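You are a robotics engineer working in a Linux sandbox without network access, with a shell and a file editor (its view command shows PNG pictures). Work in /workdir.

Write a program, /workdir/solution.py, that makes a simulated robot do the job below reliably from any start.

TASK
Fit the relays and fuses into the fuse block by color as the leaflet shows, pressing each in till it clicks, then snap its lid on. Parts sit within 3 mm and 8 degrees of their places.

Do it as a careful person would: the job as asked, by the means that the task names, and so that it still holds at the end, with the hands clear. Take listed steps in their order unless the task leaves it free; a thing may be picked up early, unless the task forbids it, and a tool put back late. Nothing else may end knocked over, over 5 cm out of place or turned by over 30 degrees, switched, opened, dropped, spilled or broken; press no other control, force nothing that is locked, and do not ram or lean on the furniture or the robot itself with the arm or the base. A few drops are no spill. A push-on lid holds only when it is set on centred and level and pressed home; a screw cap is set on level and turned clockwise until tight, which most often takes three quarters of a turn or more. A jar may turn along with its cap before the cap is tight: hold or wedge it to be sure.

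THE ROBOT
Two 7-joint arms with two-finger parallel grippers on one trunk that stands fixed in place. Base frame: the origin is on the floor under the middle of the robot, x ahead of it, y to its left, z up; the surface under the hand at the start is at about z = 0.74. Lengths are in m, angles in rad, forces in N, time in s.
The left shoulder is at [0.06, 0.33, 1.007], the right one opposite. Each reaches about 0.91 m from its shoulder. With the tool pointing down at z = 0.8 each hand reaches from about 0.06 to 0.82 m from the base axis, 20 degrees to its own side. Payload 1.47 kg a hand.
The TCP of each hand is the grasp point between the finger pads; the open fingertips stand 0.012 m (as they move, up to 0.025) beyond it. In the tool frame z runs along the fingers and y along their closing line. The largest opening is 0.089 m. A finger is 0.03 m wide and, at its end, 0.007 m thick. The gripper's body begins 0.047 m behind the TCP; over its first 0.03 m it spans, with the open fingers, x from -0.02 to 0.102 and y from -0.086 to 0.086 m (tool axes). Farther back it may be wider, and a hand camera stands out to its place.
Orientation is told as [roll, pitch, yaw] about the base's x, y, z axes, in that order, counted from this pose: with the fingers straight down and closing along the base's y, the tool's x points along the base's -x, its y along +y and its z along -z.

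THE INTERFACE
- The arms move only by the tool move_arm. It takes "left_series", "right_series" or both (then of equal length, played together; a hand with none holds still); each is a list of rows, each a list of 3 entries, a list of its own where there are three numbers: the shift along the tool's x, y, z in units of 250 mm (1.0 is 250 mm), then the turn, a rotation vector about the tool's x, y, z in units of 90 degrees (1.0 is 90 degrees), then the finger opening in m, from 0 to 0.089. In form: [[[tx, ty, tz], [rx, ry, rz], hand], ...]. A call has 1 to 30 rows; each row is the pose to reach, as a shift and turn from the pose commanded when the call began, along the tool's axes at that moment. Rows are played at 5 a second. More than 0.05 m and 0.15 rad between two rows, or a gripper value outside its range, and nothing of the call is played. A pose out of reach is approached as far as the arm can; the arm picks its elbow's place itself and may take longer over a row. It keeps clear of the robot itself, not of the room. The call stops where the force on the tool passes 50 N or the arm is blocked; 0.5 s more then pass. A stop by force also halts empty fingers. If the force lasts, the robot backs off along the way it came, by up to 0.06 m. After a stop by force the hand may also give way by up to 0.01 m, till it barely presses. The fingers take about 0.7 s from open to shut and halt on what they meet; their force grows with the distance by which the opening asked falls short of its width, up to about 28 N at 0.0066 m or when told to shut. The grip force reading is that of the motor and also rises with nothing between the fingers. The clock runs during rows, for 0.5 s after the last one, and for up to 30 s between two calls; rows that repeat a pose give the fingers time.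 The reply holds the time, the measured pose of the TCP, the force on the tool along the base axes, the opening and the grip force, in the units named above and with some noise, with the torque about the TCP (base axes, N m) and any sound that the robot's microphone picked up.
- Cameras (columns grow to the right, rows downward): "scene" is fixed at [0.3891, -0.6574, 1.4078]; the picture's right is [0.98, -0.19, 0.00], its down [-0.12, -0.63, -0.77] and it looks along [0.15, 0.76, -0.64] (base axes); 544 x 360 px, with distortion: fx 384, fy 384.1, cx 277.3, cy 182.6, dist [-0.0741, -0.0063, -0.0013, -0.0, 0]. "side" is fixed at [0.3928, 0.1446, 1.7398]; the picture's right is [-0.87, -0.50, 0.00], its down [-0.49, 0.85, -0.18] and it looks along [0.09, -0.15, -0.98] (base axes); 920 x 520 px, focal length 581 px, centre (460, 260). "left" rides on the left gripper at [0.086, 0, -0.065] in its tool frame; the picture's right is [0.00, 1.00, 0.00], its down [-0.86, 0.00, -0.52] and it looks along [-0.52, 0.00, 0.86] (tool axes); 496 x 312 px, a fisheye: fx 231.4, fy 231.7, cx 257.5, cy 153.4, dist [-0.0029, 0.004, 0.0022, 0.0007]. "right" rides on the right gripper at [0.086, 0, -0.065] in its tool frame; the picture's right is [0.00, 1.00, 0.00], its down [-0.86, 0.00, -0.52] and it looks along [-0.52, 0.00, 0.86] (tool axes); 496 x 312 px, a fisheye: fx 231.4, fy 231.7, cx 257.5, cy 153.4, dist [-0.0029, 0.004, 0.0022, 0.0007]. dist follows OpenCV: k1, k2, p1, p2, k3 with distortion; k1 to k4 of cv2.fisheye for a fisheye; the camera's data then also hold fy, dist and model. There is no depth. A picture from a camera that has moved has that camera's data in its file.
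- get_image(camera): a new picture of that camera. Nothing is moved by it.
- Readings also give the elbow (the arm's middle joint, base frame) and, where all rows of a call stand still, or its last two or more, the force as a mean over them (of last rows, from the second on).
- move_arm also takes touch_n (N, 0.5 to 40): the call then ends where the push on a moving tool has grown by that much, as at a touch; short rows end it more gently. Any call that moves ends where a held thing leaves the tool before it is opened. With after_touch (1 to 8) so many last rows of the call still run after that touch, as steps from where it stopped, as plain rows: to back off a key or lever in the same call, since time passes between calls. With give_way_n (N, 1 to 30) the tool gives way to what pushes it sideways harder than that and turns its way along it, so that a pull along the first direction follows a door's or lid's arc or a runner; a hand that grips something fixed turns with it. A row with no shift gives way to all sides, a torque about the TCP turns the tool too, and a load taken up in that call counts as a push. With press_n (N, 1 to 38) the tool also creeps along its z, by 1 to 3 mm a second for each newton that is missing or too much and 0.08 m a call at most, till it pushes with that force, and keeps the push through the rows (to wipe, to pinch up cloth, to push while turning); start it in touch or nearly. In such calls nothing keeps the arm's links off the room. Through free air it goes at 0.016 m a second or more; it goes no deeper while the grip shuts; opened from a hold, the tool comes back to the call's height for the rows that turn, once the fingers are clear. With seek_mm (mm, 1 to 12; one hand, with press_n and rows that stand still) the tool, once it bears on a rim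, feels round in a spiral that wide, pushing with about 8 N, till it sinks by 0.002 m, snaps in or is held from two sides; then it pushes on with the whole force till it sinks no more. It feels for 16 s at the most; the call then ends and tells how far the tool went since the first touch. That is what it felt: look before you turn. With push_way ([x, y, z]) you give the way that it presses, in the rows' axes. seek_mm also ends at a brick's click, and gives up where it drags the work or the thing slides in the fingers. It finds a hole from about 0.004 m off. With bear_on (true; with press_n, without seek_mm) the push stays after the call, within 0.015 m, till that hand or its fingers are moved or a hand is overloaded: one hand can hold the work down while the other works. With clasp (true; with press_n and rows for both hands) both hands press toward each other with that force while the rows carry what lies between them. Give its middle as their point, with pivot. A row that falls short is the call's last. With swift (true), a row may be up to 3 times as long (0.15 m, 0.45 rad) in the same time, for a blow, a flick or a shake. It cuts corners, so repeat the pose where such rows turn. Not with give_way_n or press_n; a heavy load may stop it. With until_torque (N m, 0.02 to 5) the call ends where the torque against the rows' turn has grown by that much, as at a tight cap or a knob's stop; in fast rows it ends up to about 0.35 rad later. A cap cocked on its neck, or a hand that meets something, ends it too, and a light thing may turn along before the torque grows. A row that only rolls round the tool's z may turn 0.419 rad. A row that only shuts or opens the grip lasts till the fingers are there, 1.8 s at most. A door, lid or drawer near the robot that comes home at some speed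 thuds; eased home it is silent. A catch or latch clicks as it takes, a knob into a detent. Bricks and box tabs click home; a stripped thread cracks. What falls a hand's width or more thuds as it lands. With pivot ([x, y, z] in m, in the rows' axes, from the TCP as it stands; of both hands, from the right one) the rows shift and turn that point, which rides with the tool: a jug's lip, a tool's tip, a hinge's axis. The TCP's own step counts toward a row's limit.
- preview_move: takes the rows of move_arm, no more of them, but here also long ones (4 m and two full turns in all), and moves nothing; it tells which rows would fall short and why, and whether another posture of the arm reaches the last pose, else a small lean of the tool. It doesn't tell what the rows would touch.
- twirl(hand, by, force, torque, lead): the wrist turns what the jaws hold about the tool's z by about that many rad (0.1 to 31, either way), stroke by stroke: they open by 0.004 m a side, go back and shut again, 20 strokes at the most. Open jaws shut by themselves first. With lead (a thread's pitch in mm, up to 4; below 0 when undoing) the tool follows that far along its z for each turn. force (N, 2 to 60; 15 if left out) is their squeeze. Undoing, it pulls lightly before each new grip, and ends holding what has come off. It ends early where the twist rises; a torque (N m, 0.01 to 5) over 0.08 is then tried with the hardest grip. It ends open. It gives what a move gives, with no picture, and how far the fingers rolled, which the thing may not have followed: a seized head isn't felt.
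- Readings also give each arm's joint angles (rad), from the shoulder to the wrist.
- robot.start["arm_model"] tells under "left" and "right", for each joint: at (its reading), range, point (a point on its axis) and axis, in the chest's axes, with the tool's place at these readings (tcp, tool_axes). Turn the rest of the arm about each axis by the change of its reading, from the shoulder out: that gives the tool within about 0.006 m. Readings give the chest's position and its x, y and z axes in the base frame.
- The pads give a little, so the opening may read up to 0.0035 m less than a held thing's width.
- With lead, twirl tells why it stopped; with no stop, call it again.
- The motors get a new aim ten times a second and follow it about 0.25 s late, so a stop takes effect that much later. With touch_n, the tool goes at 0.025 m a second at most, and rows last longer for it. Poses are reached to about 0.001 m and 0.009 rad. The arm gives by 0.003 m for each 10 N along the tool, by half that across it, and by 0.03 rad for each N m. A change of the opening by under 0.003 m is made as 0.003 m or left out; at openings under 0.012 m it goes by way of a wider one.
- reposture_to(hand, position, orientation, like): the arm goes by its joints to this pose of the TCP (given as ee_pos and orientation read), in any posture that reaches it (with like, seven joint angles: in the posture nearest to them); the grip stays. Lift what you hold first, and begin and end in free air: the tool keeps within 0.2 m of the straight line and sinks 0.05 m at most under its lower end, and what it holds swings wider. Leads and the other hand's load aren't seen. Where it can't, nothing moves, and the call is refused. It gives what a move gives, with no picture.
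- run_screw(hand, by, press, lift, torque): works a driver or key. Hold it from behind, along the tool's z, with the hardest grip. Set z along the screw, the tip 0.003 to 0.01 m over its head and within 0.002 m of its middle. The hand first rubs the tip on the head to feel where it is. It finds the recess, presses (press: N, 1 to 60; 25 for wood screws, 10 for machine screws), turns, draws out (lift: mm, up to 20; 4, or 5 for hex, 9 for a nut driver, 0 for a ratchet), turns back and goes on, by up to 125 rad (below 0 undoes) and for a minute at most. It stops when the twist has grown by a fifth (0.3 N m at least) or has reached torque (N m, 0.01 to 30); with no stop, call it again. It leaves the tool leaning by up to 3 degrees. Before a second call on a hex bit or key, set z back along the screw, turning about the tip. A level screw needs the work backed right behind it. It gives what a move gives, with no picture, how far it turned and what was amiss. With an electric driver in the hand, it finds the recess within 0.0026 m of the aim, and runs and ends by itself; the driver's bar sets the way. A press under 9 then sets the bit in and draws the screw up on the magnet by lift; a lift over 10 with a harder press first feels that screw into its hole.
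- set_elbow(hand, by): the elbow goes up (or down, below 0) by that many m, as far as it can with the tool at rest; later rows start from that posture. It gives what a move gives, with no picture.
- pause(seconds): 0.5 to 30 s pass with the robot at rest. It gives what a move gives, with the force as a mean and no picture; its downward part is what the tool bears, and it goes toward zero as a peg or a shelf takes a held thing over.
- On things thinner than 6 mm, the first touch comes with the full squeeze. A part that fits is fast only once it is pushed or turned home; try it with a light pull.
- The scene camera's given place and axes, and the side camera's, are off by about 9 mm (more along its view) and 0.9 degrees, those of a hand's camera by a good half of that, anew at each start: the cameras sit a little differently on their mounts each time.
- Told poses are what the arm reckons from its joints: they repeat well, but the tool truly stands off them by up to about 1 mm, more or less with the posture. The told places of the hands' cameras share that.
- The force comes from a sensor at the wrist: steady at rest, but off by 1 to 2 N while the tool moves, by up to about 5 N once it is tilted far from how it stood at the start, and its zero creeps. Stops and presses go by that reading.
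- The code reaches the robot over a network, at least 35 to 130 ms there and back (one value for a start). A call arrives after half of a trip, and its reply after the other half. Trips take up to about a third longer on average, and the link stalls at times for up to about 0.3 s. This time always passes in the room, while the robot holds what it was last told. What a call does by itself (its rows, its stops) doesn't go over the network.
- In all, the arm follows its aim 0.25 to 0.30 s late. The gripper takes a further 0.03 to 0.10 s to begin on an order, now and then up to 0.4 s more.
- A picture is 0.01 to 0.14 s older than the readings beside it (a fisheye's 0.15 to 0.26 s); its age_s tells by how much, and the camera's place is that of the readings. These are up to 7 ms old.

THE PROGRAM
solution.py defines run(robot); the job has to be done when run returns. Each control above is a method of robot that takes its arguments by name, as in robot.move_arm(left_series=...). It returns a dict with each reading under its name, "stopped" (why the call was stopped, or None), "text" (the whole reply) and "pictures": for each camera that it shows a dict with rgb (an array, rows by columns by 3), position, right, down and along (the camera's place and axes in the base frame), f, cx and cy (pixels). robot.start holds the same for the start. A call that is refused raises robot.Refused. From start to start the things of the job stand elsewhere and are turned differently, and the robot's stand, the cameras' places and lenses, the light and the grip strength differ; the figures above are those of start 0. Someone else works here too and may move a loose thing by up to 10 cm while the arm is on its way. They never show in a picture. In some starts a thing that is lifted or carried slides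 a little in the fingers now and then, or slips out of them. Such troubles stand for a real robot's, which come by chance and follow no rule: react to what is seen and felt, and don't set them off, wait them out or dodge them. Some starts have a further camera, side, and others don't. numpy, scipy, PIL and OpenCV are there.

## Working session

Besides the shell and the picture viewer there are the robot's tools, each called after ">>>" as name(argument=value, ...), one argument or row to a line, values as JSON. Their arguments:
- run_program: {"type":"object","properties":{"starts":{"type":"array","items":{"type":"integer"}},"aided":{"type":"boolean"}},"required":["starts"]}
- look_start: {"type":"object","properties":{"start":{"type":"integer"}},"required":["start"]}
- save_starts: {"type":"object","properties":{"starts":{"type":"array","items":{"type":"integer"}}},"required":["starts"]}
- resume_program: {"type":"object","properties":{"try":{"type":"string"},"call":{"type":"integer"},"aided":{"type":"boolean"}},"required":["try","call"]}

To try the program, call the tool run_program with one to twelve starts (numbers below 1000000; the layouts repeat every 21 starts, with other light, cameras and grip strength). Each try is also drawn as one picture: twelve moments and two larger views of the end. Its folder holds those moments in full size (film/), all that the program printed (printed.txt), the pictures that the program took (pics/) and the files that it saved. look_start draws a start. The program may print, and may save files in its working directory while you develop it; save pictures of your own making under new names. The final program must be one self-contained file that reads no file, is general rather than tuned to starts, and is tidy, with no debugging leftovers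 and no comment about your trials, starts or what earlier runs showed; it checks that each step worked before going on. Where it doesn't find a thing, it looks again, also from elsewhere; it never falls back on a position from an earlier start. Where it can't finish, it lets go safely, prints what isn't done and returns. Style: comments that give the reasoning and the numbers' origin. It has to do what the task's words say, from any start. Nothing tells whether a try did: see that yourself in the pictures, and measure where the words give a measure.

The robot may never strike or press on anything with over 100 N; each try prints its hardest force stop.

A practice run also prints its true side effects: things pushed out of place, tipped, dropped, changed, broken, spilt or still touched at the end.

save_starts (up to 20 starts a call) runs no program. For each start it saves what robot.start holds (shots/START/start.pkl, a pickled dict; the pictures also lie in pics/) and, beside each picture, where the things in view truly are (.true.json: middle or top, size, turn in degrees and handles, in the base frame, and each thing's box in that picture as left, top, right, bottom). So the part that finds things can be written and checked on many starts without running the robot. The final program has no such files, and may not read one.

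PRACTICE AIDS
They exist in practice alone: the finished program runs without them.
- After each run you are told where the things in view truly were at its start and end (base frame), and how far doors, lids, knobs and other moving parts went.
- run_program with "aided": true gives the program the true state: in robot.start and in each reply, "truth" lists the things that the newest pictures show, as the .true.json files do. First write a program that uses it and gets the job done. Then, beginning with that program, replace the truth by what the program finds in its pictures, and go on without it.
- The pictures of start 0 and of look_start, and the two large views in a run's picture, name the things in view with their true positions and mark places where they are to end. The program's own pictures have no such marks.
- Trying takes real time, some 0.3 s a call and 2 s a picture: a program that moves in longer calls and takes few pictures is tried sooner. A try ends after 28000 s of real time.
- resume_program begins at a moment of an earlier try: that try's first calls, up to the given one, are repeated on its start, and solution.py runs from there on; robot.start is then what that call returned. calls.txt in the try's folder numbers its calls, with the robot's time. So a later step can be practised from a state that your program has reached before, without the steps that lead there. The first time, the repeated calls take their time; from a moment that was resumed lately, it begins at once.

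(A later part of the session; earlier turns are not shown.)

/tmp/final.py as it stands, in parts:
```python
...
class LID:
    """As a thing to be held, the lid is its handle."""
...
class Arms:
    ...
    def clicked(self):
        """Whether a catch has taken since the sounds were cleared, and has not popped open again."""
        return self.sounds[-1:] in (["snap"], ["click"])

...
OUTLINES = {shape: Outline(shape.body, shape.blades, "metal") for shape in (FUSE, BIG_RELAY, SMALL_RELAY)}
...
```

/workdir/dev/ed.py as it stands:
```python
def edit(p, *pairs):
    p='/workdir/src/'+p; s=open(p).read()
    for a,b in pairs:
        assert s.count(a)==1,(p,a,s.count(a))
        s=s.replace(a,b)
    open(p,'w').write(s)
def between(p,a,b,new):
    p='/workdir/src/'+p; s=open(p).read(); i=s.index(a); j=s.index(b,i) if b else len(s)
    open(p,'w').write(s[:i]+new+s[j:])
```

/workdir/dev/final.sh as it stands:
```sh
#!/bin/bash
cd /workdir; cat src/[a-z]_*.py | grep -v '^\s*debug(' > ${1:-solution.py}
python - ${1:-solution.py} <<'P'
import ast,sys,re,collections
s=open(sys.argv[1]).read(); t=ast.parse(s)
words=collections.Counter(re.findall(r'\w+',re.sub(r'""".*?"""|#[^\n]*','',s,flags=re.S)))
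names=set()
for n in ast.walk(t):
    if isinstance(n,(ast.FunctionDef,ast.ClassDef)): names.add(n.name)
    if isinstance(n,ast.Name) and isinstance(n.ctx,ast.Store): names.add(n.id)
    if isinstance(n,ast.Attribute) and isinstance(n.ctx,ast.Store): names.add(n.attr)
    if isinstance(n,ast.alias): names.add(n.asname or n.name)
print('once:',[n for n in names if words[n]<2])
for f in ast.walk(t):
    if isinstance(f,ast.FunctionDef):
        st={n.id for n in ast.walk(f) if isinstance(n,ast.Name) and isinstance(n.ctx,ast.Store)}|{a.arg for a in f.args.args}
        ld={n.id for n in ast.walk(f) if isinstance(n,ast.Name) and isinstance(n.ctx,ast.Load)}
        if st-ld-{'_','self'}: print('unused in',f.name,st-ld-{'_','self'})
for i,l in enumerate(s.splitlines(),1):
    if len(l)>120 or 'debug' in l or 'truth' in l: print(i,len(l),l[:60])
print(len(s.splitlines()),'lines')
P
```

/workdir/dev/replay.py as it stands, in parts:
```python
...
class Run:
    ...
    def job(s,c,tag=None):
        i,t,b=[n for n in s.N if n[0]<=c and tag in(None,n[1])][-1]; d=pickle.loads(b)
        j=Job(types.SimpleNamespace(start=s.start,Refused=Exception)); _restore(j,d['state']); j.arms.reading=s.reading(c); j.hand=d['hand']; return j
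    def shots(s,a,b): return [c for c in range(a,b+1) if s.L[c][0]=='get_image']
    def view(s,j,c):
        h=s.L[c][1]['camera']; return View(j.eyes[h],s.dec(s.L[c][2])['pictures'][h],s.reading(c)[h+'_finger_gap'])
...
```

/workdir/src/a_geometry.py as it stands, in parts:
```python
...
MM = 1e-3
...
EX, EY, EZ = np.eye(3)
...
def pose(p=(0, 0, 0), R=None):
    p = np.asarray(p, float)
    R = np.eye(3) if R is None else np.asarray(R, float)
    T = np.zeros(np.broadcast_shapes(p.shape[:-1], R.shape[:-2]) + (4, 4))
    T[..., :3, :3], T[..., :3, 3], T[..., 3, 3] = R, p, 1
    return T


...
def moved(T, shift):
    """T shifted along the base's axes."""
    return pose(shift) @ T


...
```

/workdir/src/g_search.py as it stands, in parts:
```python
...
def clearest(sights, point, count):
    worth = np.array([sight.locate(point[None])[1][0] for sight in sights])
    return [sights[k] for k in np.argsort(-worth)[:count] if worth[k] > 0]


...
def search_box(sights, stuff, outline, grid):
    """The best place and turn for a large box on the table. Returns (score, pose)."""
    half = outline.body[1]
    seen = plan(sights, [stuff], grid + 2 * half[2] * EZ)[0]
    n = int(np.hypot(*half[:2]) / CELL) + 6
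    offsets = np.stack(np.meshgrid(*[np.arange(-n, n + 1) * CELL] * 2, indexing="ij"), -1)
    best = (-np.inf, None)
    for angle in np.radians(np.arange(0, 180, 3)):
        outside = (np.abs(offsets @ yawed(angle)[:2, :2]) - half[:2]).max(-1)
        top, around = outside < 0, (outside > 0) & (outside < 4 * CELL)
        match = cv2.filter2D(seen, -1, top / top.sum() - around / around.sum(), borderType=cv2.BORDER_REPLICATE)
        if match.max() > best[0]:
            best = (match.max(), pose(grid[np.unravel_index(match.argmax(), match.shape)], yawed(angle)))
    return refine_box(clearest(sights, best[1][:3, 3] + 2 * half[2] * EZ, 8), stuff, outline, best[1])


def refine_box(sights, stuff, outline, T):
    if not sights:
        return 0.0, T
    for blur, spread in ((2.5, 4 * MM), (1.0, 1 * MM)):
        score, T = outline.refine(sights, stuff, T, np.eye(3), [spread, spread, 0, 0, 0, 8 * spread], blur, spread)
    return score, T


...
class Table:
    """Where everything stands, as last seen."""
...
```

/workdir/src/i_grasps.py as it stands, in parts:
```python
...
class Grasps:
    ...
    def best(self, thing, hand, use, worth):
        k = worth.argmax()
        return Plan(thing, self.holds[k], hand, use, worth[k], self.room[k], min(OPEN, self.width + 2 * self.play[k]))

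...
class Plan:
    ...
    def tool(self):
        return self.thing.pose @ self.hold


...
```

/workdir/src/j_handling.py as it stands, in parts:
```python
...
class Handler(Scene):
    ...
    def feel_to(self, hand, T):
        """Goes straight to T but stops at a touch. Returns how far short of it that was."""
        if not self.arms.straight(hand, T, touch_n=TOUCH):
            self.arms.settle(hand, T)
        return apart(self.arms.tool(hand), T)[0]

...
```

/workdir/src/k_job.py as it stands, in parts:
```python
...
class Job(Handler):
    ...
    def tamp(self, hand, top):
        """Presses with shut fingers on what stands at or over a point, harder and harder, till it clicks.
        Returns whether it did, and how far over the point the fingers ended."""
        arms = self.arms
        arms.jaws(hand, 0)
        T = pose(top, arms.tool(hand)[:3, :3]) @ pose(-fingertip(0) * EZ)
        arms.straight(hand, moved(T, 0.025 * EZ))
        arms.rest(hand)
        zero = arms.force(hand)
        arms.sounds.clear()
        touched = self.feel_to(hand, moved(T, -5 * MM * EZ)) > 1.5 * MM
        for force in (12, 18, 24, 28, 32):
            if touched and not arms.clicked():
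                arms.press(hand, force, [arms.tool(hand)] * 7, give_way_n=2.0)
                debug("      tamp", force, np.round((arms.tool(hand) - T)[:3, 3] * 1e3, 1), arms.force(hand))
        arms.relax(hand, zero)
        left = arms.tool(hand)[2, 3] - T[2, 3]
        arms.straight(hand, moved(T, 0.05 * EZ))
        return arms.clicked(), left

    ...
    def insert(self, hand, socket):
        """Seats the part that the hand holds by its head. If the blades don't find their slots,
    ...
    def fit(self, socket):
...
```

>>> run_program(
  starts=[136,137,138,139,140,141,142,143],
  aided=true,
)

```text
start 136: the program ran to its end; ended at 1416 s after 912 calls; force stops 0; side effects: none; picture: runs/041_start136/film.png
truly, at the start (base frame, m): red fuse middle [0.633, 0.285, 0.762], turned 0.0 degrees; yellow fuse middle [0.574, 0.355, 0.744], turned -129.0 degrees; blue fuse middle [0.749, 0.33, 0.744], turned -104.0 degrees; green fuse middle [0.477, 0.226, 0.744], turned -127.0 degrees; brown fuse middle [0.46, 0.327, 0.744], turned -165.0 degrees; orange fuse middle [0.593, 0.285, 0.762], turned 0.0 degrees; white fuse middle [0.707, 0.329, 0.744], turned -125.0 degrees; black relay middle [0.656, -0.059, 0.754], turned -135.0 degrees; grey relay middle [0.451, -0.003, 0.754], turned -153.0 degrees; black relay middle [0.371, 0.015, 0.754], turned 153.0 degrees; purple relay middle [0.825, -0.18, 0.748], turned 148.0 degrees; teal relay middle [0.639, -0.178, 0.748], turned 55.0 degrees; fuse block lid middle [0.691, 0.1, 0.767], turned -90.0 degrees; decoy wing middle [0.466, 0.65, 0.759], turned -180.0 degrees; spacer sleeve middle [0.503, -0.34, 0.751], turned -90.0 degrees; fuse block leaflet middle [0.884, 0.1, 0.873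], turned -91.0 degrees
truly, at the end (base frame, m): red fuse middle [0.511, 0.164, 0.775], turned 90.0 degrees; yellow fuse middle [0.511, 0.136, 0.775], turned 90.0 degrees; blue fuse middle [0.511, 0.108, 0.775], turned -90.0 degrees; green fuse middle [0.511, 0.08, 0.775], turned 90.0 degrees; brown fuse middle [0.511, 0.052, 0.776], turned 90.0 degrees; orange fuse middle [0.511, 0.024, 0.775], turned 90.0 degrees; white fuse middle [0.511, -0.004, 0.775], turned 90.0 degrees; grey relay middle [0.565, 0.116, 0.777], turned -90.0 degrees; black relay middle [0.565, 0.162, 0.777], turned 90.0 degrees; purple relay middle [0.565, 0.028, 0.777], turned 90.0 degrees; teal relay middle [0.565, -0.008, 0.777], turned 90.0 degrees; fuse block lid middle [0.54, 0.08, 0.791], turned -90.0 degrees; main gear middle [0.503, -0.415, 0.744], turned -90.0 degrees; spacer sleeve middle [0.503, -0.34, 0.751], turned -90.0 degrees; steel drag washer middle [0.58, -0.407, 0.761], turned -90.0 degrees; carbon drag washer middle [0.58, -0.343, 0.761], turned -90.0 degrees
 522 TROUBLE blue part the fingers got no proper hold 
 912 RESULT [] 1416.2

start 137: the program ran to its end; ended at 1160 s after 770 calls; force stops 0; side effects: none; picture: runs/041_start137/film.png
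truly, at the start (base frame, m): red fuse middle [0.683, 0.185, 0.762], turned 0.0 degrees; yellow fuse middle [0.449, 0.09, 0.744], turned -125.0 degrees; blue fuse middle [0.724, 0.122, 0.744], turned 38.0 degrees; green fuse middle [0.603, 0.185, 0.762], turned 0.0 degrees; brown fuse middle [0.464, -0.011, 0.744], turned 29.0 degrees; orange fuse middle [0.623, 0.143, 0.744], turned 175.0 degrees; white fuse middle [0.659, 0.128, 0.744], turned 1.0 degrees; black relay middle [0.695, -0.281, 0.754], turned -58.0 degrees; grey relay middle [0.47, -0.119, 0.754], turned 145.0 degrees; black relay middle [0.421, -0.274, 0.754], turned -144.0 degrees; purple relay middle [0.688, -0.369, 0.748], turned 89.0 degrees; teal relay middle [0.622, -0.32, 0.748], turned -14.0 degrees; fuse block lid middle [0.728, -0.052, 0.767], turned -93.0 degrees; decoy wing middle [0.516, 0.55, 0.759], turned -180.0 degrees; spacer sleeve middle [0.553, -0.44, 0.751], turned -90.0 degrees; decoy battery middle [0.763, 0.471, 0.757], turned 0.0 degrees
truly, at the end (base frame, m): red fuse middle [0.561, 0.064, 0.775], turned 90.0 degrees; yellow fuse middle [0.561, 0.036, 0.775], turned 90.0 degrees; blue fuse middle [0.561, 0.008, 0.775], turned 90.0 degrees; green fuse middle [0.561, -0.02, 0.775], turned 90.0 degrees; brown fuse middle [0.561, -0.048, 0.776], turned -90.0 degrees; orange fuse middle [0.561, -0.076, 0.776], turned 90.0 degrees; white fuse middle [0.561, -0.104, 0.776], turned 90.0 degrees; black relay middle [0.615, 0.062, 0.777], turned -90.0 degrees; grey relay middle [0.615, 0.016, 0.777], turned -90.0 degrees; black relay middle [0.615, -0.03, 0.777], turned -90.0 degrees; purple relay middle [0.615, -0.072, 0.777], turned -90.0 degrees; teal relay middle [0.615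, -0.108, 0.777], turned -90.0 degrees; fuse block lid middle [0.59, -0.02, 0.791], turned -90.0 degrees; decoy wing middle [0.516, 0.55, 0.759], turned -180.0 degrees; spacer sleeve middle [0.553, -0.44, 0.751], turned -90.0 degrees; main gear middle [0.553, -0.515, 0.744], turned -90.0 degrees
 593 TROUBLE orange part the fingers got no proper hold 
 770 RESULT [] 1160.4

start 138: the program ran to its end; ended at 1473 s after 890 calls; force stops 1, the hardest at 50 N; side effects: none; picture: runs/041_start138/film.png
truly, at the start (base frame, m): red fuse middle [0.7, 0.073, 0.744], turned 69.0 degrees; yellow fuse middle [0.531, 0.22, 0.744], turned -120.0 degrees; blue fuse middle [0.83, 0.184, 0.744], turned 141.0 degrees; green fuse middle [0.603, 0.135, 0.762], turned 0.0 degrees; brown fuse middle [0.43, 0.063, 0.744], turned 60.0 degrees; orange fuse middle [0.639, 0.068, 0.744], turned 90.0 degrees; white fuse middle [0.737, 0.207, 0.744], turned 127.0 degrees; black relay middle [0.602, -0.364, 0.754], turned 70.0 degrees; grey relay middle [0.431, -0.183, 0.754], turned -112.0 degrees; black relay middle [0.373, -0.197, 0.754], turned -4.0 degrees; purple relay middle [0.8, -0.247, 0.748], turned 60.0 degrees; teal relay middle [0.65, -0.209, 0.748], turned -175.0 degrees; fuse block lid middle [0.75, -0.081, 0.767], turned -89.0 degrees
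truly, at the end (base frame, m): red fuse middle [0.561, 0.014, 0.775], turned 90.0 degrees; yellow fuse middle [0.561, -0.014, 0.775], turned 90.0 degrees; blue fuse middle [0.561, -0.042, 0.775], turned -90.0 degrees; green fuse middle [0.561, -0.07, 0.775], turned 90.0 degrees; orange fuse middle [0.561, -0.126, 0.775], turned 90.0 degrees; white fuse middle [0.561, -0.154, 0.775], turned 90.0 degrees; black relay middle [0.615, -0.08, 0.777], turned -90.0 degrees; grey relay middle [0.615, -0.034, 0.777], turned -90.0 degrees; black relay middle [0.615, 0.012, 0.777], turned -90.0 degrees; purple relay middle [0.615, -0.122, 0.777], turned 90.0 degrees; teal relay middle [0.615, -0.158, 0.777], turned 90.0 degrees; fuse block lid middle [0.59, -0.07, 0.791], turned -90.0 degrees; decoy wing middle [0.516, 0.5, 0.759], turned 180.0 degrees; spacer sleeve middle [0.553, -0.49, 0.751], turned -90.0 degrees; main gear middle [0.553, -0.565, 0.744], turned -90.0 degrees; carbon drag washer middle [0.63, -0.493, 0.761], turned -90.0 degrees
 757 TROUBLE orange part it did not click 
 890 RESULT [] 1473.3

start 139: the program ran to its end; ended at 1470 s after 892 calls; force stops 0; side effects: none; picture: runs/041_start139/film.png
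truly, at the start (base frame, m): red fuse middle [0.683, 0.235, 0.762], turned 0.0 degrees; yellow fuse middle [0.563, 0.235, 0.762], turned 0.0 degrees; blue fuse middle [0.744, 0.302, 0.744], turned 177.0 degrees; green fuse middle [0.47, 0.058, 0.744], turned 127.0 degrees; brown fuse middle [0.433, 0.137, 0.744], turned 106.0 degrees; orange fuse middle [0.648, 0.184, 0.744], turned -138.0 degrees; white fuse middle [0.688, 0.183, 0.744], turned 174.0 degrees; black relay middle [0.74, -0.265, 0.754], turned -74.0 degrees; grey relay middle [0.606, -0.269, 0.754], turned 0.0 degrees; black relay middle [0.509, -0.052, 0.754], turned -105.0 degrees; purple relay middle [0.796, -0.203, 0.748], turned 80.0 degrees; teal relay middle [0.649, -0.115, 0.748], turned -179.0 degrees; fuse block lid middle [0.75, 0.03, 0.767], turned -90.0 degrees; decoy wing middle [0.516, 0.6, 0.759], turned 180.0 degrees; spacer sleeve middle [0.553, -0.39, 0.751], turned -90.0 degrees; carbon drag washer middle [0.63, -0.393, 0.761], turned -90.0 degrees
truly, at the end (base frame, m): red fuse middle [0.561, 0.114, 0.775], turned 90.0 degrees; yellow fuse middle [0.561, 0.086, 0.775], turned 90.0 degrees; blue fuse middle [0.561, 0.058, 0.775], turned 90.0 degrees; green fuse middle [0.561, 0.03, 0.775], turned -90.0 degrees; brown fuse middle [0.561, 0.002, 0.775], turned 90.0 degrees; orange fuse middle [0.561, -0.026, 0.775], turned -90.0 degrees; white fuse middle [0.561, -0.054, 0.775], turned -90.0 degrees; black relay middle [0.615, 0.112, 0.777], turned -90.0 degrees; grey relay middle [0.615, 0.066, 0.777], turned -90.0 degrees; black relay middle [0.615, 0.02, 0.777], turned 90.0 degrees; purple relay middle [0.615, -0.022, 0.777], turned 89.0 degrees; teal relay middle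 [0.615, -0.058, 0.777], turned 90.0 degrees; fuse block lid middle [0.59, 0.03, 0.791], turned -90.0 degrees; spacer sleeve middle [0.553, -0.39, 0.751], turned -90.0 degrees; main gear middle [0.553, -0.465, 0.744], turned -90.0 degrees; decoy wing middle [0.516, 0.6, 0.759], turned 180.0 degrees
 646 TROUBLE white part the fingers got no proper hold 
 892 RESULT [] 1470.3

start 140: the program ran to its end; ended at 1410 s after 897 calls; force stops 0; side effects: none; picture: runs/041_start140/film.png
truly, at the start (base frame, m): red fuse middle [0.724, 0.354, 0.744], turned 93.0 degrees; yellow fuse middle [0.481, 0.223, 0.744], turned -88.0 degrees; blue fuse middle [0.79, 0.322, 0.744], turned -66.0 degrees; green fuse middle [0.589, 0.222, 0.749], turned 112.0 degrees; brown fuse middle [0.421, 0.282, 0.744], turned 54.0 degrees; orange fuse middle [0.582, 0.344, 0.744], turned -112.0 degrees; white fuse middle [0.729, 0.241, 0.744], turned 139.0 degrees; black relay middle [0.701, -0.125, 0.764], turned 0.0 degrees; grey relay middle [0.577, -0.08, 0.754], turned -120.0 degrees; black relay middle [0.459, -0.087, 0.754], turned 172.0 degrees; purple relay middle [0.758, -0.08, 0.748], turned 124.0 degrees; teal relay middle [0.65, -0.058, 0.748], turned 55.0 degrees; fuse block lid middle [0.747, 0.082, 0.767], turned -88.0 degrees; decoy wing middle [0.516, 0.65, 0.759], turned 180.0 degrees; spacer sleeve middle [0.553, -0.34, 0.751], turned -90.0 degrees; decoy battery middle [0.763, 0.571, 0.757], turned 0.0 degrees
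truly, at the end (base frame, m): red fuse middle [0.561, 0.164, 0.775], turned 90.0 degrees; yellow fuse middle [0.561, 0.136, 0.775], turned 90.0 degrees; blue fuse middle [0.561, 0.108, 0.775], turned -90.0 degrees; green fuse middle [0.561, 0.08, 0.775], turned 90.0 degrees; brown fuse middle [0.561, 0.052, 0.776], turned 90.0 degrees; orange fuse middle [0.561, 0.024, 0.775], turned 90.0 degrees; white fuse middle [0.561, -0.004, 0.775], turned 90.0 degrees; black relay middle [0.615, 0.162, 0.777], turned 90.0 degrees; grey relay middle [0.615, 0.116, 0.777], turned -90.0 degrees; black relay middle [0.615, 0.07, 0.777], turned -90.0 degrees; purple relay middle [0.615, 0.028, 0.777], turned -90.0 degrees; teal relay middle [0.615, -0.008, 0.777], turned 90.0 degrees; fuse block lid middle [0.59, 0.08, 0.791], turned -90.0 degrees; main gear middle [0.553, -0.415, 0.744], turned -90.0 degrees; spacer sleeve middle [0.553, -0.34, 0.751], turned -90.0 degrees; decoy wing middle [0.516, 0.65, 0.759], turned 180.0 degrees
 159 TROUBLE black part the black one is not where it was 
 897 RESULT [] 1410.2

start 141: the program ran to its end; ended at 1519 s after 980 calls; force stops 0; side effects: none; picture: runs/041_start141/film.png
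truly, at the start (base frame, m): red fuse middle [0.749, 0.027, 0.744], turned 96.0 degrees; yellow fuse middle [0.502, 0.041, 0.744], turned -67.0 degrees; blue fuse middle [0.801, 0.107, 0.744], turned -130.0 degrees; green fuse middle [0.603, 0.085, 0.762], turned 0.0 degrees; brown fuse middle [0.461, -0.151, 0.744], turned 151.0 degrees; orange fuse middle [0.678, 0.023, 0.744], turned -41.0 degrees; white fuse middle [0.73, 0.148, 0.744], turned 143.0 degrees; black relay middle [0.62, -0.463, 0.754], turned 141.0 degrees; grey relay middle [0.49, -0.247, 0.754], turned 97.0 degrees; black relay middle [0.414, -0.364, 0.754], turned -138.0 degrees; purple relay middle [0.745, -0.426, 0.748], turned -64.0 degrees; teal relay middle [0.595, -0.408, 0.748], turned -174.0 degrees; fuse block lid middle [0.761, -0.149, 0.767], turned 89.0 degrees; decoy wing middle [0.516, 0.45, 0.759], turned -180.0 degrees
truly, at the end (base frame, m): red fuse middle [0.561, -0.036, 0.775], turned 90.0 degrees; yellow fuse middle [0.561, -0.064, 0.775], turned 90.0 degrees; blue fuse middle [0.561, -0.092, 0.775], turned -90.0 degrees; green fuse middle [0.561, -0.12, 0.775], turned 90.0 degrees; brown fuse middle [0.561, -0.148, 0.775], turned -90.0 degrees; orange fuse middle [0.561, -0.176, 0.775], turned 90.0 degrees; white fuse middle [0.561, -0.204, 0.775], turned 90.0 degrees; black relay middle [0.615, -0.13, 0.777], turned -90.0 degrees; grey relay middle [0.615, -0.084, 0.777], turned -90.0 degrees; black relay middle [0.615, -0.038, 0.777], turned -90.0 degrees; purple relay middle [0.615, -0.172, 0.777], turned 90.0 degrees; teal relay middle [0.615, -0.208, 0.777], turned -90.0 degrees; fuse block lid middle [0.59, -0.12, 0.791], turned 90.0 degrees; decoy wing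 middle [0.516, 0.45, 0.759], turned -180.0 degrees; spacer sleeve middle [0.553, -0.54, 0.751], turned -90.0 degrees; main gear middle [0.553, -0.615, 0.744], turned -90.0 degrees
 251 TROUBLE black part it slipped out of the left hand 
 373 TROUBLE teal part it slipped out of the left hand 
 858 TROUBLE brown part it slipped out of the right hand 
 929 TROUBLE lid the fingers met something on their way down 
 980 RESULT [] 1518.5

start 142: the program ran to its end; ended at 1576 s after 966 calls; force stops 0; side effects: none; picture: runs/041_start142/film.png
truly, at the start (base frame, m): red fuse middle [0.685, 0.357, 0.744], turned 145.0 degrees; yellow fuse middle [0.591, 0.378, 0.744], turned -66.0 degrees; blue fuse middle [0.736, 0.34, 0.744], turned -166.0 degrees; green fuse middle [0.549, 0.338, 0.744], turned -124.0 degrees; brown fuse middle [0.471, 0.275, 0.744], turned 73.0 degrees; orange fuse middle [0.63, 0.377, 0.744], turned -177.0 degrees; white fuse middle [0.832, 0.354, 0.744], turned -143.0 degrees; black relay middle [0.701, -0.125, 0.764], turned 0.0 degrees; grey relay middle [0.473, 0.028, 0.754], turned -69.0 degrees; black relay middle [0.447, -0.047, 0.754], turned 28.0 degrees; purple relay middle [0.759, -0.068, 0.748], turned -68.0 degrees; teal relay middle [0.645, -0.069, 0.748], turned 62.0 degrees; fuse block lid middle [0.716, 0.089, 0.767], turned -88.0 degrees; spacer sleeve middle [0.553, -0.34, 0.751], turned -90.0 degrees; carbon drag washer middle [0.63, -0.343, 0.761], turned -90.0 degrees
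truly, at the end (base frame, m): red fuse middle [0.561, 0.164, 0.775], turned 90.0 degrees; yellow fuse middle [0.561, 0.136, 0.775], turned -90.0 degrees; blue fuse middle [0.561, 0.108, 0.775], turned -90.0 degrees; green fuse middle [0.561, 0.08, 0.775], turned -90.0 degrees; brown fuse middle [0.561, 0.052, 0.775], turned -90.0 degrees; orange fuse middle [0.561, 0.024, 0.775], turned 90.0 degrees; white fuse middle [0.561, -0.004, 0.775], turned -90.0 degrees; black relay middle [0.615, 0.162, 0.777], turned 90.0 degrees; grey relay middle [0.615, 0.116, 0.777], turned -90.0 degrees; black relay middle [0.615, 0.07, 0.777], turned 90.0 degrees; purple relay middle [0.615, 0.028, 0.777], turned -90.0 degrees; teal relay middle [0.615, -0.008, 0.777], turned 89.0 degrees; fuse block lid middle [0.59, 0.08, 0.791], turned -90.0 degrees; main gear middle [0.553, -0.415, 0.744], turned -90.0 degrees; spacer sleeve middle [0.553, -0.34, 0.751], turned -90.0 degrees; steel drag washer middle [0.63, -0.407, 0.761], turned -90.0 degrees
 185 TROUBLE black part it slipped out of the left hand 
 966 RESULT [] 1576.0

start 143: the program ran to its end; ended at 1357 s after 861 calls; force stops 0; side effects: none; picture: runs/041_start143/film.png
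truly, at the start (base frame, m): red fuse middle [0.672, 0.135, 0.744], turned -62.0 degrees; yellow fuse middle [0.529, 0.117, 0.749], turned 101.0 degrees; blue fuse middle [0.713, 0.185, 0.762], turned 0.0 degrees; green fuse middle [0.553, 0.185, 0.762], turned 0.0 degrees; brown fuse middle [0.372, 0.08, 0.744], turned 11.0 degrees; orange fuse middle [0.608, 0.134, 0.744], turned -51.0 degrees; white fuse middle [0.773, 0.227, 0.744], turned 63.0 degrees; black relay middle [0.626, -0.172, 0.754], turned -153.0 degrees; grey relay middle [0.633, -0.287, 0.754], turned 179.0 degrees; black relay middle [0.375, -0.063, 0.754], turned 76.0 degrees; purple relay middle [0.717, -0.17, 0.748], turned 163.0 degrees; teal relay middle [0.56, -0.291, 0.748], turned -65.0 degrees; fuse block lid middle [0.694, -0.013, 0.767], turned -85.0 degrees; spacer sleeve middle [0.503, -0.44, 0.751], turned -90.0 degrees
truly, at the end (base frame, m): red fuse middle [0.511, 0.064, 0.775], turned -90.0 degrees; yellow fuse middle [0.511, 0.036, 0.775], turned -90.0 degrees; blue fuse middle [0.511, 0.008, 0.775], turned 90.0 degrees; green fuse middle [0.511, -0.02, 0.775], turned 90.0 degrees; brown fuse middle [0.511, -0.048, 0.775], turned 90.0 degrees; orange fuse middle [0.511, -0.076, 0.775], turned -90.0 degrees; white fuse middle [0.511, -0.104, 0.775], turned 90.0 degrees; black relay middle [0.565, -0.03, 0.777], turned 90.0 degrees; grey relay middle [0.565, 0.016, 0.777], turned -90.0 degrees; black relay middle [0.565, 0.062, 0.777], turned -90.0 degrees; purple relay middle [0.565, -0.072, 0.777], turned -90.0 degrees; teal relay middle [0.565, -0.108, 0.777], turned -90.0 degrees; fuse block lid middle [0.54, -0.02, 0.791], turned -90.0 degrees; spacer sleeve middle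 [0.503, -0.44, 0.751], turned -90.0 degrees; decoy wing middle [0.466, 0.55, 0.759], turned 180.0 degrees; main gear middle [0.503, -0.515, 0.744], turned -90.0 degrees
 239 TROUBLE black part the fingers got no proper hold 
 861 RESULT [] 1356.6
```

```bash
cd /workdir; awk '$1>=680 && $1<=830' runs/041_start138/debug.txt | cut -c1-200; echo; awk '$1>=905' runs/041_start141/debug.txt | cut -c1-200; grep -B1 -A1 "heard" runs/041_start138/debug.txt | cut -c1-160
```

```text
 680       ~truth at socket err(tool) [-0.1 -0.   0.5] tilt 0 vs 2 yaw 90.0
 682       press 9 give_way_n [ 1.  -0.1  5. ] [-1.4  0.2  8.5] 
 683       press 15 give_way_n [ 0.6 -0.2  4.8] [-0.8  0.5 14.1] 
 684    heard: snap
 684       press 19 pivot [ 0.3 -0.1 -0.2] [-4.8 -1.2 20.3] 
 692 orange pass left room 7.0 worth 7.0 t 1149.3
 697    confirm orange 1.01 1.33 [ 0.5 -0.4]
 704    take left pass short 0.6 [-0.1  0.4  0.8]
 705    gap 29.3 of 29.0 [-0.1  0.7  0.4]
 712       ~truth before err(tool) [0.8 0.8 0.1] tilt 47 vs 47 yaw 76.0
 712    measure left 0.47 [-0.1  0.  -0.5] 2.1 deg
 712       ~truth after  err(tool) [ 0.7  0.8 -0.2] tilt 49 vs 47 yaw 76.0
 714    taker short 0.4 at 36.3 [0.3 0.3 0.3]
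 715    gap 9.2 of 9.0 [0.  0.5 0.2] [ 0.5 -0.2  0.8]
 721       ~truth before err(tool) [-0.3  0.3  0.8] tilt 49 vs 48 yaw 76.0
 721    measure right 0.48 [ 0.6  0.  -0.3] 2.8 deg
 721       ~truth after  err(tool) [0.1 0.3 0.5] tilt 48 vs 48 yaw 76.0
 726       ~truth at socket err(tool) [-0.4 -0.3  0.2] tilt 0 vs 3 yaw 90.0
 728       press 9 give_way_n [ 1.1 -0.1 -4.1] [-2.6 -2.8  9.3] 
 729       press 15 give_way_n [ 0.7 -0.2 -4.3] [-0.4 -0.4 14.6] 
 730       press 19 pivot [ 0.6 -0.3 -4.4] [-2.6 -1.5 18.6] 
 731       press 23 pivot [ 0.6 -0.2 -4.4] [-5.6 -2.6 24.2] 
 732       press 23 give_way_n [-0.2 -0.3 -4.7] [ 1.4  0.3 21.9] 
 733       press 27 pivot [-0.2 -0.3 -4.7] [-3.3 -0.5 28.2] 
 734       press 27 give_way_n [-0.2 -0.2 -4.7] [ 0.1  0.5 26.8] 
 735       press 30 pivot [-0.2 -0.3 -4.6] [-2.5 -0.6 30.8] 
 736       press 30 give_way_n [-0.2 -0.4 -4.7] [ 1.2  0.3 29.2] 
 737       press 32 pivot [-0.2 -0.1 -4.7] [-1.2 -0.5 32.8] 
 738       press 32 give_way_n [-0.3 -0.2 -4.7] [ 1.2 -0.5 33.1] 
 751       tamp 12 [ 0.5  0.9 10.1] [-1.2 -1.  12.9]
 752       tamp 18 [ 0.6  1.  10. ] [-0.5 -0.2 17.8]
 753       tamp 24 [0.6 1.  9.8] [ 0.3  0.2 22.8]
 754       tamp 28 [1.  1.2 9.7] [-0.7 -0.4 28.4]
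 755       tamp 32 [1.4 1.3 9.5] [-0.1 -0.8 33.1]
 757 orange part: it did not click
 757 TROUBLE orange part it did not click 
 757 orange fit right room 4.9 worth 8.2 t 1261.3
 763    refit orange [('0.61', [1.0, -0.0, -1.0], [0.08, 0.05, 1.0]), ('0.49', [2.0, -1.0, -4.0], [0.0, 0.0, -1.0])]
 763 orange fit right room 4.0 worth 8.0 t 1271.4
 766    confirm orange 0.61 0.44 [-0.3 -0.2]
 773    take right fit short 0.4 [ 0.7  0.2 -0.1]
 774    gap 8.8 of 9.0 [1.  2.8 0.1]
 782       ~truth at socket err(tool) [-0.6  0.5  1. ] tilt 0 vs 2 yaw 90.0
 784       press 9 give_way_n [-0.5 -0.5  6. ] [ 1.3 -0.2  3.3] 
 785    heard: snap
 785       press 15 give_way_n [-0.1 -0.3 -0.1] [ 0.5  0.2 11.1] 
 793 brown pass left room 7.0 worth 7.4 t 1318.4
 799    confirm brown 1.04 1.24 [ 0.  -0.1]
 805    take left pass short 0.8 [0.  0.5 0.8]
 807    gap 29.3 of 29.0 [-0.3  0.1  0.6]
 815       ~truth before err(tool) [-0.3  0.8  0.2] tilt 47 vs 47 yaw 76.0
 815    measure left 0.41 [0.3 0.  0.3] 0.9 deg
 815       ~truth after  err(tool) [0.1 0.8 0.5] tilt 48 vs 47 yaw 76.0
 820    taker short 0.9 at 36.8 [0.2 0.  0.4]
 821    gap 8.8 of 9.0 [ 0.4 -0.5  0.2] [-0.1  0.1  0.7]
 827       ~truth before err(tool) [0.8 0.5 0.1] tilt 48 vs 47 yaw 76.0
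 827    measure right 0.48 [ 0.1 -0.  -0.5] 2.4 deg
 827       ~truth after  err(tool) [ 1.1  0.5 -0.5] tilt 49 vs 47 yaw 76.0

 907       ~truth at socket err(tool) [ 0.6  0.6 -1.4] tilt 0 vs 2 yaw -90.0
 909       press 9 give_way_n [ 1.  -0.4  5.7] [-0.8  1.1  7.8] 
 910       press 15 give_way_n [1.1 0.  4.4] [-0.3  1.4 14.1] 
 911    heard: snap
 911       press 19 pivot [ 0.8 -0.2 -0.2] [-2.6  2.9 16.9] 
 920 lid right room 4.0 worth 4.4 [0.259, 0.0, -0.966, 0.069]
 924    confirm lid 0.28 [ 0.2 -0.9]
 928    take right fit short 14.5 [ 0.4 -0.3  1.7]
 929 lid: the fingers met something on their way down
 929 TROUBLE lid the fingers met something on their way down 
 940    flat lid 0.90 [ 0.762 -0.147  0.741]
 940    lid 0.90 [ 0.762 -0.147  0.741]
 940 lid right room 6.6 worth 4.2 [0.259, 0.0, -0.966, 0.062]
 943    confirm lid 0.91 [-0.1 -0.3]
 948    take right fit short 0.4 [ 0.5 -0.5  0.8]
 949    gap 64.0 of 65.0 [ 0.8 -0.5  0.9]
 960       ~truth before err(tool) [ 0.6 -0.5 -1. ] tilt 0 vs 0 yaw 90.0
 960    measure right 0.35 [-0.3  0.  -0.9] 0.2 deg
 960       ~truth after  err(tool) [ 0.2 -0.5 -1.9] tilt 0 vs 0 yaw 90.0
 965       ~truth at socket err(tool) [ 0.  -1.  -1.6] tilt 0 vs 0 yaw 90.0
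 967       press 9 give_way_n [-0.2  0.2  1.8] [-0.7 -0.8  6.5] 
 968       press 15 give_way_n [-0.3  0.1  1.7] [-0.4 -0.8 12.7] 
 969       press 19 pivot [-0.3  0.3  1.6] [-3.  -2.2 17.4] 
 970    heard: snap
 970       press 23 pivot [-0.5  0.   0.2] [-6.5 -4.9 22. ] 
 980 All parts are fitted and the lid is snapped on.
 980 RESULT [] 1518.5
 141       press 19 pivot [-0.2 -0.5 -0.1] [-2.9  2.  15.2] 
 142    heard: snap
 142       press 23 pivot [-0.8 -0.2 -2.4] [-6.1  3.6 23. ] 
--
 195       press 19 pivot [ 0.2 -0.3  3.5] [-5.   2.2 19.8] 
 196    heard: snap
 196       press 23 pivot [-0.3 -0.  -0.8] [-8.1  4.1 22.7] 
--
 241       press 19 pivot [-0.  -0.1  3.3] [-2.9  2.3 19.1] 
 242    heard: snap
 242       press 23 pivot [ 0.1 -0.  -0.7] [-3.1  2.  20.2] 
--
 322       press 23 give_way_n [ 1.1 -0.2  2.9] [-1.6 -0.3 23.1] 
 323    heard: snap
 323       press 27 pivot [ 0.9 -0.1 -1.9] [-5.9 -1.9 27.9] 
--
 420       press 15 give_way_n [ 1.3 -0.4  4.6] [-2.5 -0.1 15.6] 
 421    heard: snap
 421       press 19 pivot [0.6 0.3 0.1] [-1.8  0.7 15.4] 
--
 451       press 15 give_way_n [ 0.2 -0.1  3.6] [ 0.1  0.2 12.5] 
 452    heard: snap
 452       press 19 pivot [-0.2 -0.1 -0.3] [-1.3  1.4 18.5] 
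--
 524       press 19 pivot [ 0.3 -0.7  3.9] [-4.1  2.8 18.9] 
 525    heard: snap
 525       press 23 pivot [-0.2 -0.1 -0.5] [-7.2  5.  24.1] 
--
 577       press 15 give_way_n [ 0.9 -0.6  5.6] [-0.3  0.1 13.4] 
 578    heard: snap
 578       press 19 pivot [ 0.7 -0.2  1. ] [-2.8 -1.3 18.2] 
--
 630       press 15 give_way_n [ 0.3 -0.2  5. ] [ 0.  -0.4 13.7] 
 631    heard: snap
 631       press 19 pivot [ 0.2 -0.3  0.2] [-2.7 -2.5 19.1] 
--
 683       press 15 give_way_n [ 0.6 -0.2  4.8] [-0.8  0.5 14.1] 
 684    heard: snap
 684       press 19 pivot [ 0.3 -0.1 -0.2] [-4.8 -1.2 20.3] 
--
 784       press 9 give_way_n [-0.5 -0.5  6. ] [ 1.3 -0.2  3.3] 
 785    heard: snap
 785       press 15 give_way_n [-0.1 -0.3 -0.1] [ 0.5  0.2 11.1] 
--
 834       press 9 give_way_n [ 0.5 -0.   5.3] [-2.5 -0.8  8.7] 
 835    heard: snap
 835       press 15 give_way_n [ 0.8 -0.3  1.1] [-2.1 -1.  15. ] 
--
 879       press 23 give_way_n [ 0.8 -0.   1.8] [-0.6 -0.9 22.9] 
 880    heard: snap
 880       press 27 pivot [ 0.5 -0.3  0.7] [-3.5 -0.8 27.2] 
```

```bash
cd /workdir/dev; export OMP_NUM_THREADS=1; python - <<'E'
from replay import *
r=Run('041_start138')
for c,(n,k,x) in enumerate(r.L):
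    if isinstance(x,dict) and n!='get_image' and c>0 and (722<=c<=752 or (x.get('stopped') and 'touch' not in x['stopped'])):
        t=[t for t in x.get('truth',[]) if 'orange' in t['name']]
        print(c,n,{a:b for a,b in k.items() if 'series' not in a and a not in('push_way','pivot')},np.round(x['right_ee_pos'],4),np.round(x['right_orientation'],2),x['right_wrist_force'],x['right_finger_gap'],[(q['centre'],q['tilt'],q['yaw']) for q in t],(x.get('stopped') or '')[:140])
r=Run('041_start141')
for c in range(915,932):
    x=r.L[c][2]; print(c,[(q['centre'],q['yaw']) for q in x.get('truth',[]) if 'lid' in q['name']])
print(r.job(920).table.lid)
E
grep -h "confirm lid" /workdir/runs/04*/debug.txt /workdir/runs/03[4-7]*/debug.txt | awk '{print $4}' | sort -n | tr '\n' ' '; grep -h " lid 0" /workdir/runs/041_start141/debug.txt
```

```text
269 move_arm {'touch_n': 3.0} [ 0.3826 -0.0066  0.7694] [-0.    0.   -2.36] [0.1, 0.1, 0.3] 0.0228 [([0.639, 0.068, 0.744], 90, 90.0)] stopped in row 10 (right hand): the force on the tool changed by as much as was asked; the commanded pose now lies on the row's line, as far
348 move_arm {'touch_n': 3.0} [ 0.3748 -0.012   0.7713] [-0.    0.26 -2.1 ] [0.1, 0.1, -0.4] 0.0228 [([0.639, 0.068, 0.744], 90, 90.0)] stopped in row 10 (right hand): the force on the tool changed by as much as was asked; the commanded pose now lies on the row's line, as far
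401 move_arm {'press_n': 15, 'seek_mm': 5} [ 0.6139 -0.1236  0.8154] [-0.02  0.01 -3.14] [0.6, 1.0, 0.2] 0.0155 [([0.639, 0.068, 0.744], 90, 90.0)] stopped in row 3 (right hand): it sank and bears again, or is held from two sides; the commanded pose is now the measured one
475 move_arm {'touch_n': 3.0} [ 0.3791 -0.4493  1.0006] [ 0.    0.   -3.14] [0.3, 0.6, 0.2] 0.0224 [([0.639, 0.068, 0.744], 90, 90.0)] stopped in row 10 (left hand): the force on the tool changed by as much as was asked; the commanded pose now lies on the row's line, as far 
722 move_arm {} [ 0.4104 -0.0164  0.8837] [-0.83 -0.26 -3.13] [0.8, 0.3, 0.5] 0.0088 [([0.405, 0.006, 0.864], 48, 76.0)] 
723 move_arm {} [ 0.562  -0.1262  0.8558] [ 0.   -0.04  3.14] [0.6, 0.2, -0.1] 0.0088 [([0.561, -0.127, 0.825], 3, 90.0)] 
724 move_arm {'touch_n': 4.0} [ 0.562  -0.1258  0.8213] [-0.   -0.05  3.14] [0.7, 0.1, 0.0] 0.0088 [([0.561, -0.126, 0.791], 3, 90.0)] 
725 move_arm {} [ 0.562  -0.1258  0.8216] [-0.   -0.05  3.14] [0.8, 0.2, 0.0] 0.0088 [([0.561, -0.126, 0.791], 3, 90.0)] 
727 move_arm {} [ 0.562  -0.1258  0.8215] [-0.   -0.05  3.14] [0.8, 0.2, 0.2] 0.0088 [([0.561, -0.126, 0.791], 3, 90.0)] 
728 move_arm {'press_n': 9, 'give_way_n': 1.5} [ 0.5632 -0.1261  0.8012] [ 0.   -0.05  3.14] [-2.6, -2.8, 9.3] 0.0088 [([0.565, -0.126, 0.785], 17, 90.0)] 
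729 move_arm {'press_n': 15, 'give_way_n': 1.5} [ 0.5628 -0.1262  0.801 ] [-0.   -0.03  3.14] [-0.4, -0.4, 14.6] 0.0088 [([0.565, -0.126, 0.784], 16, 90.0)] 
730 move_arm {'press_n': 19} [ 0.5627 -0.1263  0.8009] [ 0.   -0.03  3.13] [-2.6, -1.5, 18.6] 0.0088 [([0.565, -0.126, 0.784], 16, 89.0)] 
731 move_arm {'press_n': 23} [ 0.5627 -0.1262  0.8009] [-0.   -0.03  3.14] [-5.6, -2.6, 24.2] 0.0088 [([0.565, -0.126, 0.784], 16, 90.0)] 
732 move_arm {'press_n': 23, 'give_way_n': 1.5} [ 0.5619 -0.1263  0.8006] [-0.    0.    3.14] [1.4, 0.3, 21.9] 0.0088 [([0.564, -0.126, 0.784], 14, 90.0)] 
733 move_arm {'press_n': 27} [ 0.5619 -0.1263  0.8006] [-0.    0.    3.13] [-3.3, -0.5, 28.2] 0.0088 [([0.564, -0.126, 0.784], 14, 89.0)] 
734 move_arm {'press_n': 27, 'give_way_n': 1.5} [ 0.5619 -0.1262  0.8006] [-0.    0.    3.13] [0.1, 0.5, 26.8] 0.0088 [([0.564, -0.126, 0.784], 14, 89.0)] 
735 move_arm {'press_n': 30} [ 0.5619 -0.1263  0.8007] [-0.    0.    3.12] [-2.5, -0.6, 30.8] 0.0088 [([0.564, -0.126, 0.784], 14, 89.0)] 
736 move_arm {'press_n': 30, 'give_way_n': 1.5} [ 0.5619 -0.1264  0.8006] [-0.    0.    3.12] [1.2, 0.3, 29.2] 0.0088 [([0.564, -0.126, 0.784], 14, 89.0)] 
737 move_arm {'press_n': 32} [ 0.5619 -0.1261  0.8006] [-0.    0.    3.11] [-1.2, -0.5, 32.8] 0.0088 [([0.564, -0.126, 0.784], 14, 88.0)] 
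738 move_arm {'press_n': 32, 'give_way_n': 1.5} [ 0.5618 -0.1262  0.8006] [-0.    0.    3.11] [1.2, -0.5, 33.1] 0.0088 [([0.564, -0.126, 0.784], 14, 88.0)] 
739 move_arm {} [ 0.5615 -0.1264  0.8007] [-0.    0.    3.11] [9.0, 3.7, 15.2] 0.0088 [([0.564, -0.126, 0.784], 14, 88.0)] 
740 move_arm {} [ 0.5605 -0.1262  0.8006] [-0.   -0.    3.11] [7.6, 2.8, 10.2] 0.0088 [([0.563, -0.126, 0.784], 14, 88.0)] 
741 move_arm {} [ 0.56   -0.1262  0.8006] [ 0.   -0.01  3.11] [5.7, 2.8, 7.0] 0.0088 [([0.562, -0.126, 0.784], 15, 88.0)] 
742 move_arm {} [ 0.5596 -0.1263  0.8009] [ 0.   -0.01  3.11] [5.7, 3.0, 4.4] 0.0088 [([0.562, -0.126, 0.784], 15, 88.0)] 
743 move_arm {} [ 0.5596 -0.1262  0.8009] [ 0.   -0.01  3.11] [6.7, 2.9, 1.2] 0.0088 [([0.562, -0.126, 0.784], 15, 88.0)] 
744 move_arm {} [ 0.5597 -0.1262  0.8009] [ 0.   -0.02  3.11] [3.6, 2.0, 3.0] 0.0088 [([0.562, -0.126, 0.784], 15, 88.0)] 
745 move_arm {} [ 0.5597 -0.1262  0.8009] [ 0.   -0.01  3.11] [0.4, 0.2, -0.1] 0.016 [([0.563, -0.126, 0.782], 21, 89.0)] 
746 move_arm {} [ 0.5582 -0.1281  0.8301] [ 0.01 -0.03  3.11] [0.8, 0.1, -0.2] 0.016 [([0.563, -0.126, 0.782], 21, 89.0)] 
747 move_arm {} [ 0.5582 -0.1281  0.8301] [ 0.01 -0.03  3.11] [0.6, 0.0, -0.2] 0.0 [([0.563, -0.126, 0.782], 21, 89.0)] 
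748 move_arm {} [ 0.5616 -0.126   0.8417] [ 0.01 -0.03  3.11] [0.4, -0.1, -0.1] 0.0 [([0.563, -0.126, 0.782], 21, 89.0)] 
749 move_arm {} [ 0.5615 -0.1257  0.8416] [ 0.01 -0.03  3.11] [0.4, 0.0, -0.1] 0.0 [([0.563, -0.126, 0.782], 21, 89.0)] 
750 move_arm {'touch_n': 4.0} [ 0.5615 -0.1253  0.8268] [ 0.01 -0.03  3.11] [0.8, 0.3, 0.0] 0.0 [([0.563, -0.126, 0.782], 21, 90.0)] stopped in row 4 (right hand): the force on the tool changed by as much as was asked; the commanded pose now lies on the row's line, as far 
751 move_arm {'press_n': 12, 'give_way_n': 2.0} [ 0.562  -0.1248  0.8266] [ 0.01 -0.03  3.11] [-1.2, -1.0, 12.9] 0.0 [([0.563, -0.126, 0.782], 21, 90.0)] 
752 move_arm {'press_n': 18, 'give_way_n': 2.0} [ 0.5621 -0.1247  0.8265] [ 0.01 -0.04  3.11] [-0.5, -0.2, 17.8] 0.0 [([0.563, -0.126, 0.782], 21, 90.0)] 
756 move_arm {} [ 0.5571 -0.1254  0.8207] [ 0.02 -0.09  3.11] [0.8, 0.1, 0.2] 0.0 [([0.562, -0.126, 0.779], 4, 90.0)] stopped in row 3 (right hand): the force on the tool passed its limit at 50 N (the readings are from after the stop); the commanded pose is 
915 [([0.761, -0.149, 0.767], 89.0)]
916 [([0.761, -0.149, 0.767], 89.0)]
917 [([0.761, -0.149, 0.767], 89.0)]
918 [([0.761, -0.149, 0.767], 89.0)]
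919 [([0.761, -0.149, 0.767], 89.0)]
920 [([0.761, -0.149, 0.767], 89.0)]
921 [([0.761, -0.149, 0.767], 89.0)]
922 [([0.761, -0.149, 0.767], 89.0)]
923 [([0.761, -0.149, 0.767], 89.0)]
924 [([0.761, -0.149, 0.767], 89.0)]
925 [([0.761, -0.149, 0.767], 89.0)]
926 [([0.761, -0.149, 0.767], 89.0)]
927 [([0.761, -0.149, 0.767], 89.0)]
928 [([0.761, -0.149, 0.767], 89.0)]
929 [([0.761, -0.149, 0.767], 89.0)]
930 [([0.761, -0.149, 0.767], 89.0)]
931 [([0.761, -0.149, 0.767], 89.0)]
[[ 0.9999  0.0144  0.      0.7431]
 [-0.0144  0.9999  0.     -0.1478]
 [ 0.      0.      1.      0.741 ]
 [ 0.      0.      0.      1.    ]]
0.28 0.50 0.50 0.51 0.51 0.54 0.54 0.55 0.57 0.58 0.59 0.59 0.61 0.61 0.62 0.63 0.63 0.65 0.67 0.67 0.68 0.69 0.70 0.71 0.72 0.72 0.73 0.73 0.80 0.82 0.83 0.83 0.84 0.86 0.91 0.92 0.93 0.93 0.94 0.94 0.95 0.96 0.96 1.04   98    lid 0.36 [ 0.743 -0.148  0.741]
 924    confirm lid 0.28 [ 0.2 -0.9]
 940    flat lid 0.90 [ 0.762 -0.147  0.741]
 940    lid 0.90 [ 0.762 -0.147  0.741]
 943    confirm lid 0.91 [-0.1 -0.3]
```

```bash
cd /workdir/dev; export OMP_NUM_THREADS=1 OPENBLAS_NUM_THREADS=1; cat > /tmp/tl.py <<'E'
import sys; sys.path.insert(0,'/workdir/dev')
from replay import *
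name=sys.argv[1]
r=Run(name)
c=r.N[0][0]; j=r.job(c)
views=[r.view(j,k) for k in r.shots(1,c)]
tr=[q for q in r.L[c][2]['truth'] if 'lid' in q['name']][0]
t=Table(j.block); t0=time.time()
s,T=search_box(t.sights(views),"dark",OUTLINES[LID],t.grid)
print(name,'%.2f'%s,((T[:2,3]-tr['centre'][:2])*1e3).round(1),'%.1fs'%(time.time()-t0))
E
python /tmp/tl.py 041_start141
python - <<'E'
from ed import *
edit('g_search.py',('''    return refine_box(clearest(sights, best[1][:3, 3] + 2 * half[2] * EZ, 8), stuff, outline, best[1])
''','''    # Glare on its top, or a neighbour of its colour, draws that match aside.
    sights = clearest(sights, best[1][:3, 3] + 2 * half[2] * EZ, 8)
    return max((refine_box(sights, stuff, outline, best[1] @ pose(aside * EX)) for aside in (0, -0.014, 0.014)),
               key=lambda fit: fit[0])
'''))
edit('k_job.py',('''        touched = self.feel_to(hand, moved(T, -5 * MM * EZ)) > 1.5 * MM
        for force in (12, 18, 24, 28, 32):
            if touched and not arms.clicked():
''','''        touched = self.feel_to(hand, moved(T, -5 * MM * EZ)) > 1.5 * MM
        for force in (12, 18, 24, 28, 32):
            # A part that stays high is cocked, and would give way to a hard push with a jolt.
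            if touched and not arms.clicked() and (force == 12 or arms.tool(hand)[2, 3] < T[2, 3] + 7.5 * MM):
'''))
E
ls -d ../runs/04[01]_* | sed 's/.*\///' | xargs -P 4 -n 1 python /tmp/tl.py; nproc
```

```text
041_start141 0.36 [-17.9   1.2] 3.7s
040_start129 0.65 [0.  0.8] 10.6s
040_start130 0.72 [ 0.2 -0.5] 11.3s
040_start121 0.68 [ 0.3 -0.7] 11.3s
040_start131 0.64 [-0.2  0.1] 11.3s
040_start132 0.68 [-0.1  0.7] 10.6s
040_start135 0.72 [1.2 0.3] 10.7s
040_start133 0.62 [0.6 0.2] 10.8s
040_start134 0.75 [ 0.7 -0.2] 11.0s
041_start136 0.67 [0.3 0.7] 10.8s
041_start137 0.71 [0.3 0.9] 10.6s
041_start139 0.71 [ 0.2 -0.4] 10.6s
041_start138 0.71 [0.6 0.3] 10.5s
041_start140 0.65 [0.3 0.3] 10.3s
041_start141 0.65 [0.8 1.5] 10.3s
041_start143 0.73 [ 0.1 -0.2] 10.3s
041_start142 0.67 [-0.   0.2] 10.4s
1
```

```bash
cd /workdir && dev/final.sh && cp solution.py dev/final_042.py
```

```text
once: ['run']
unused in plan {'layer'}
2306 lines
```

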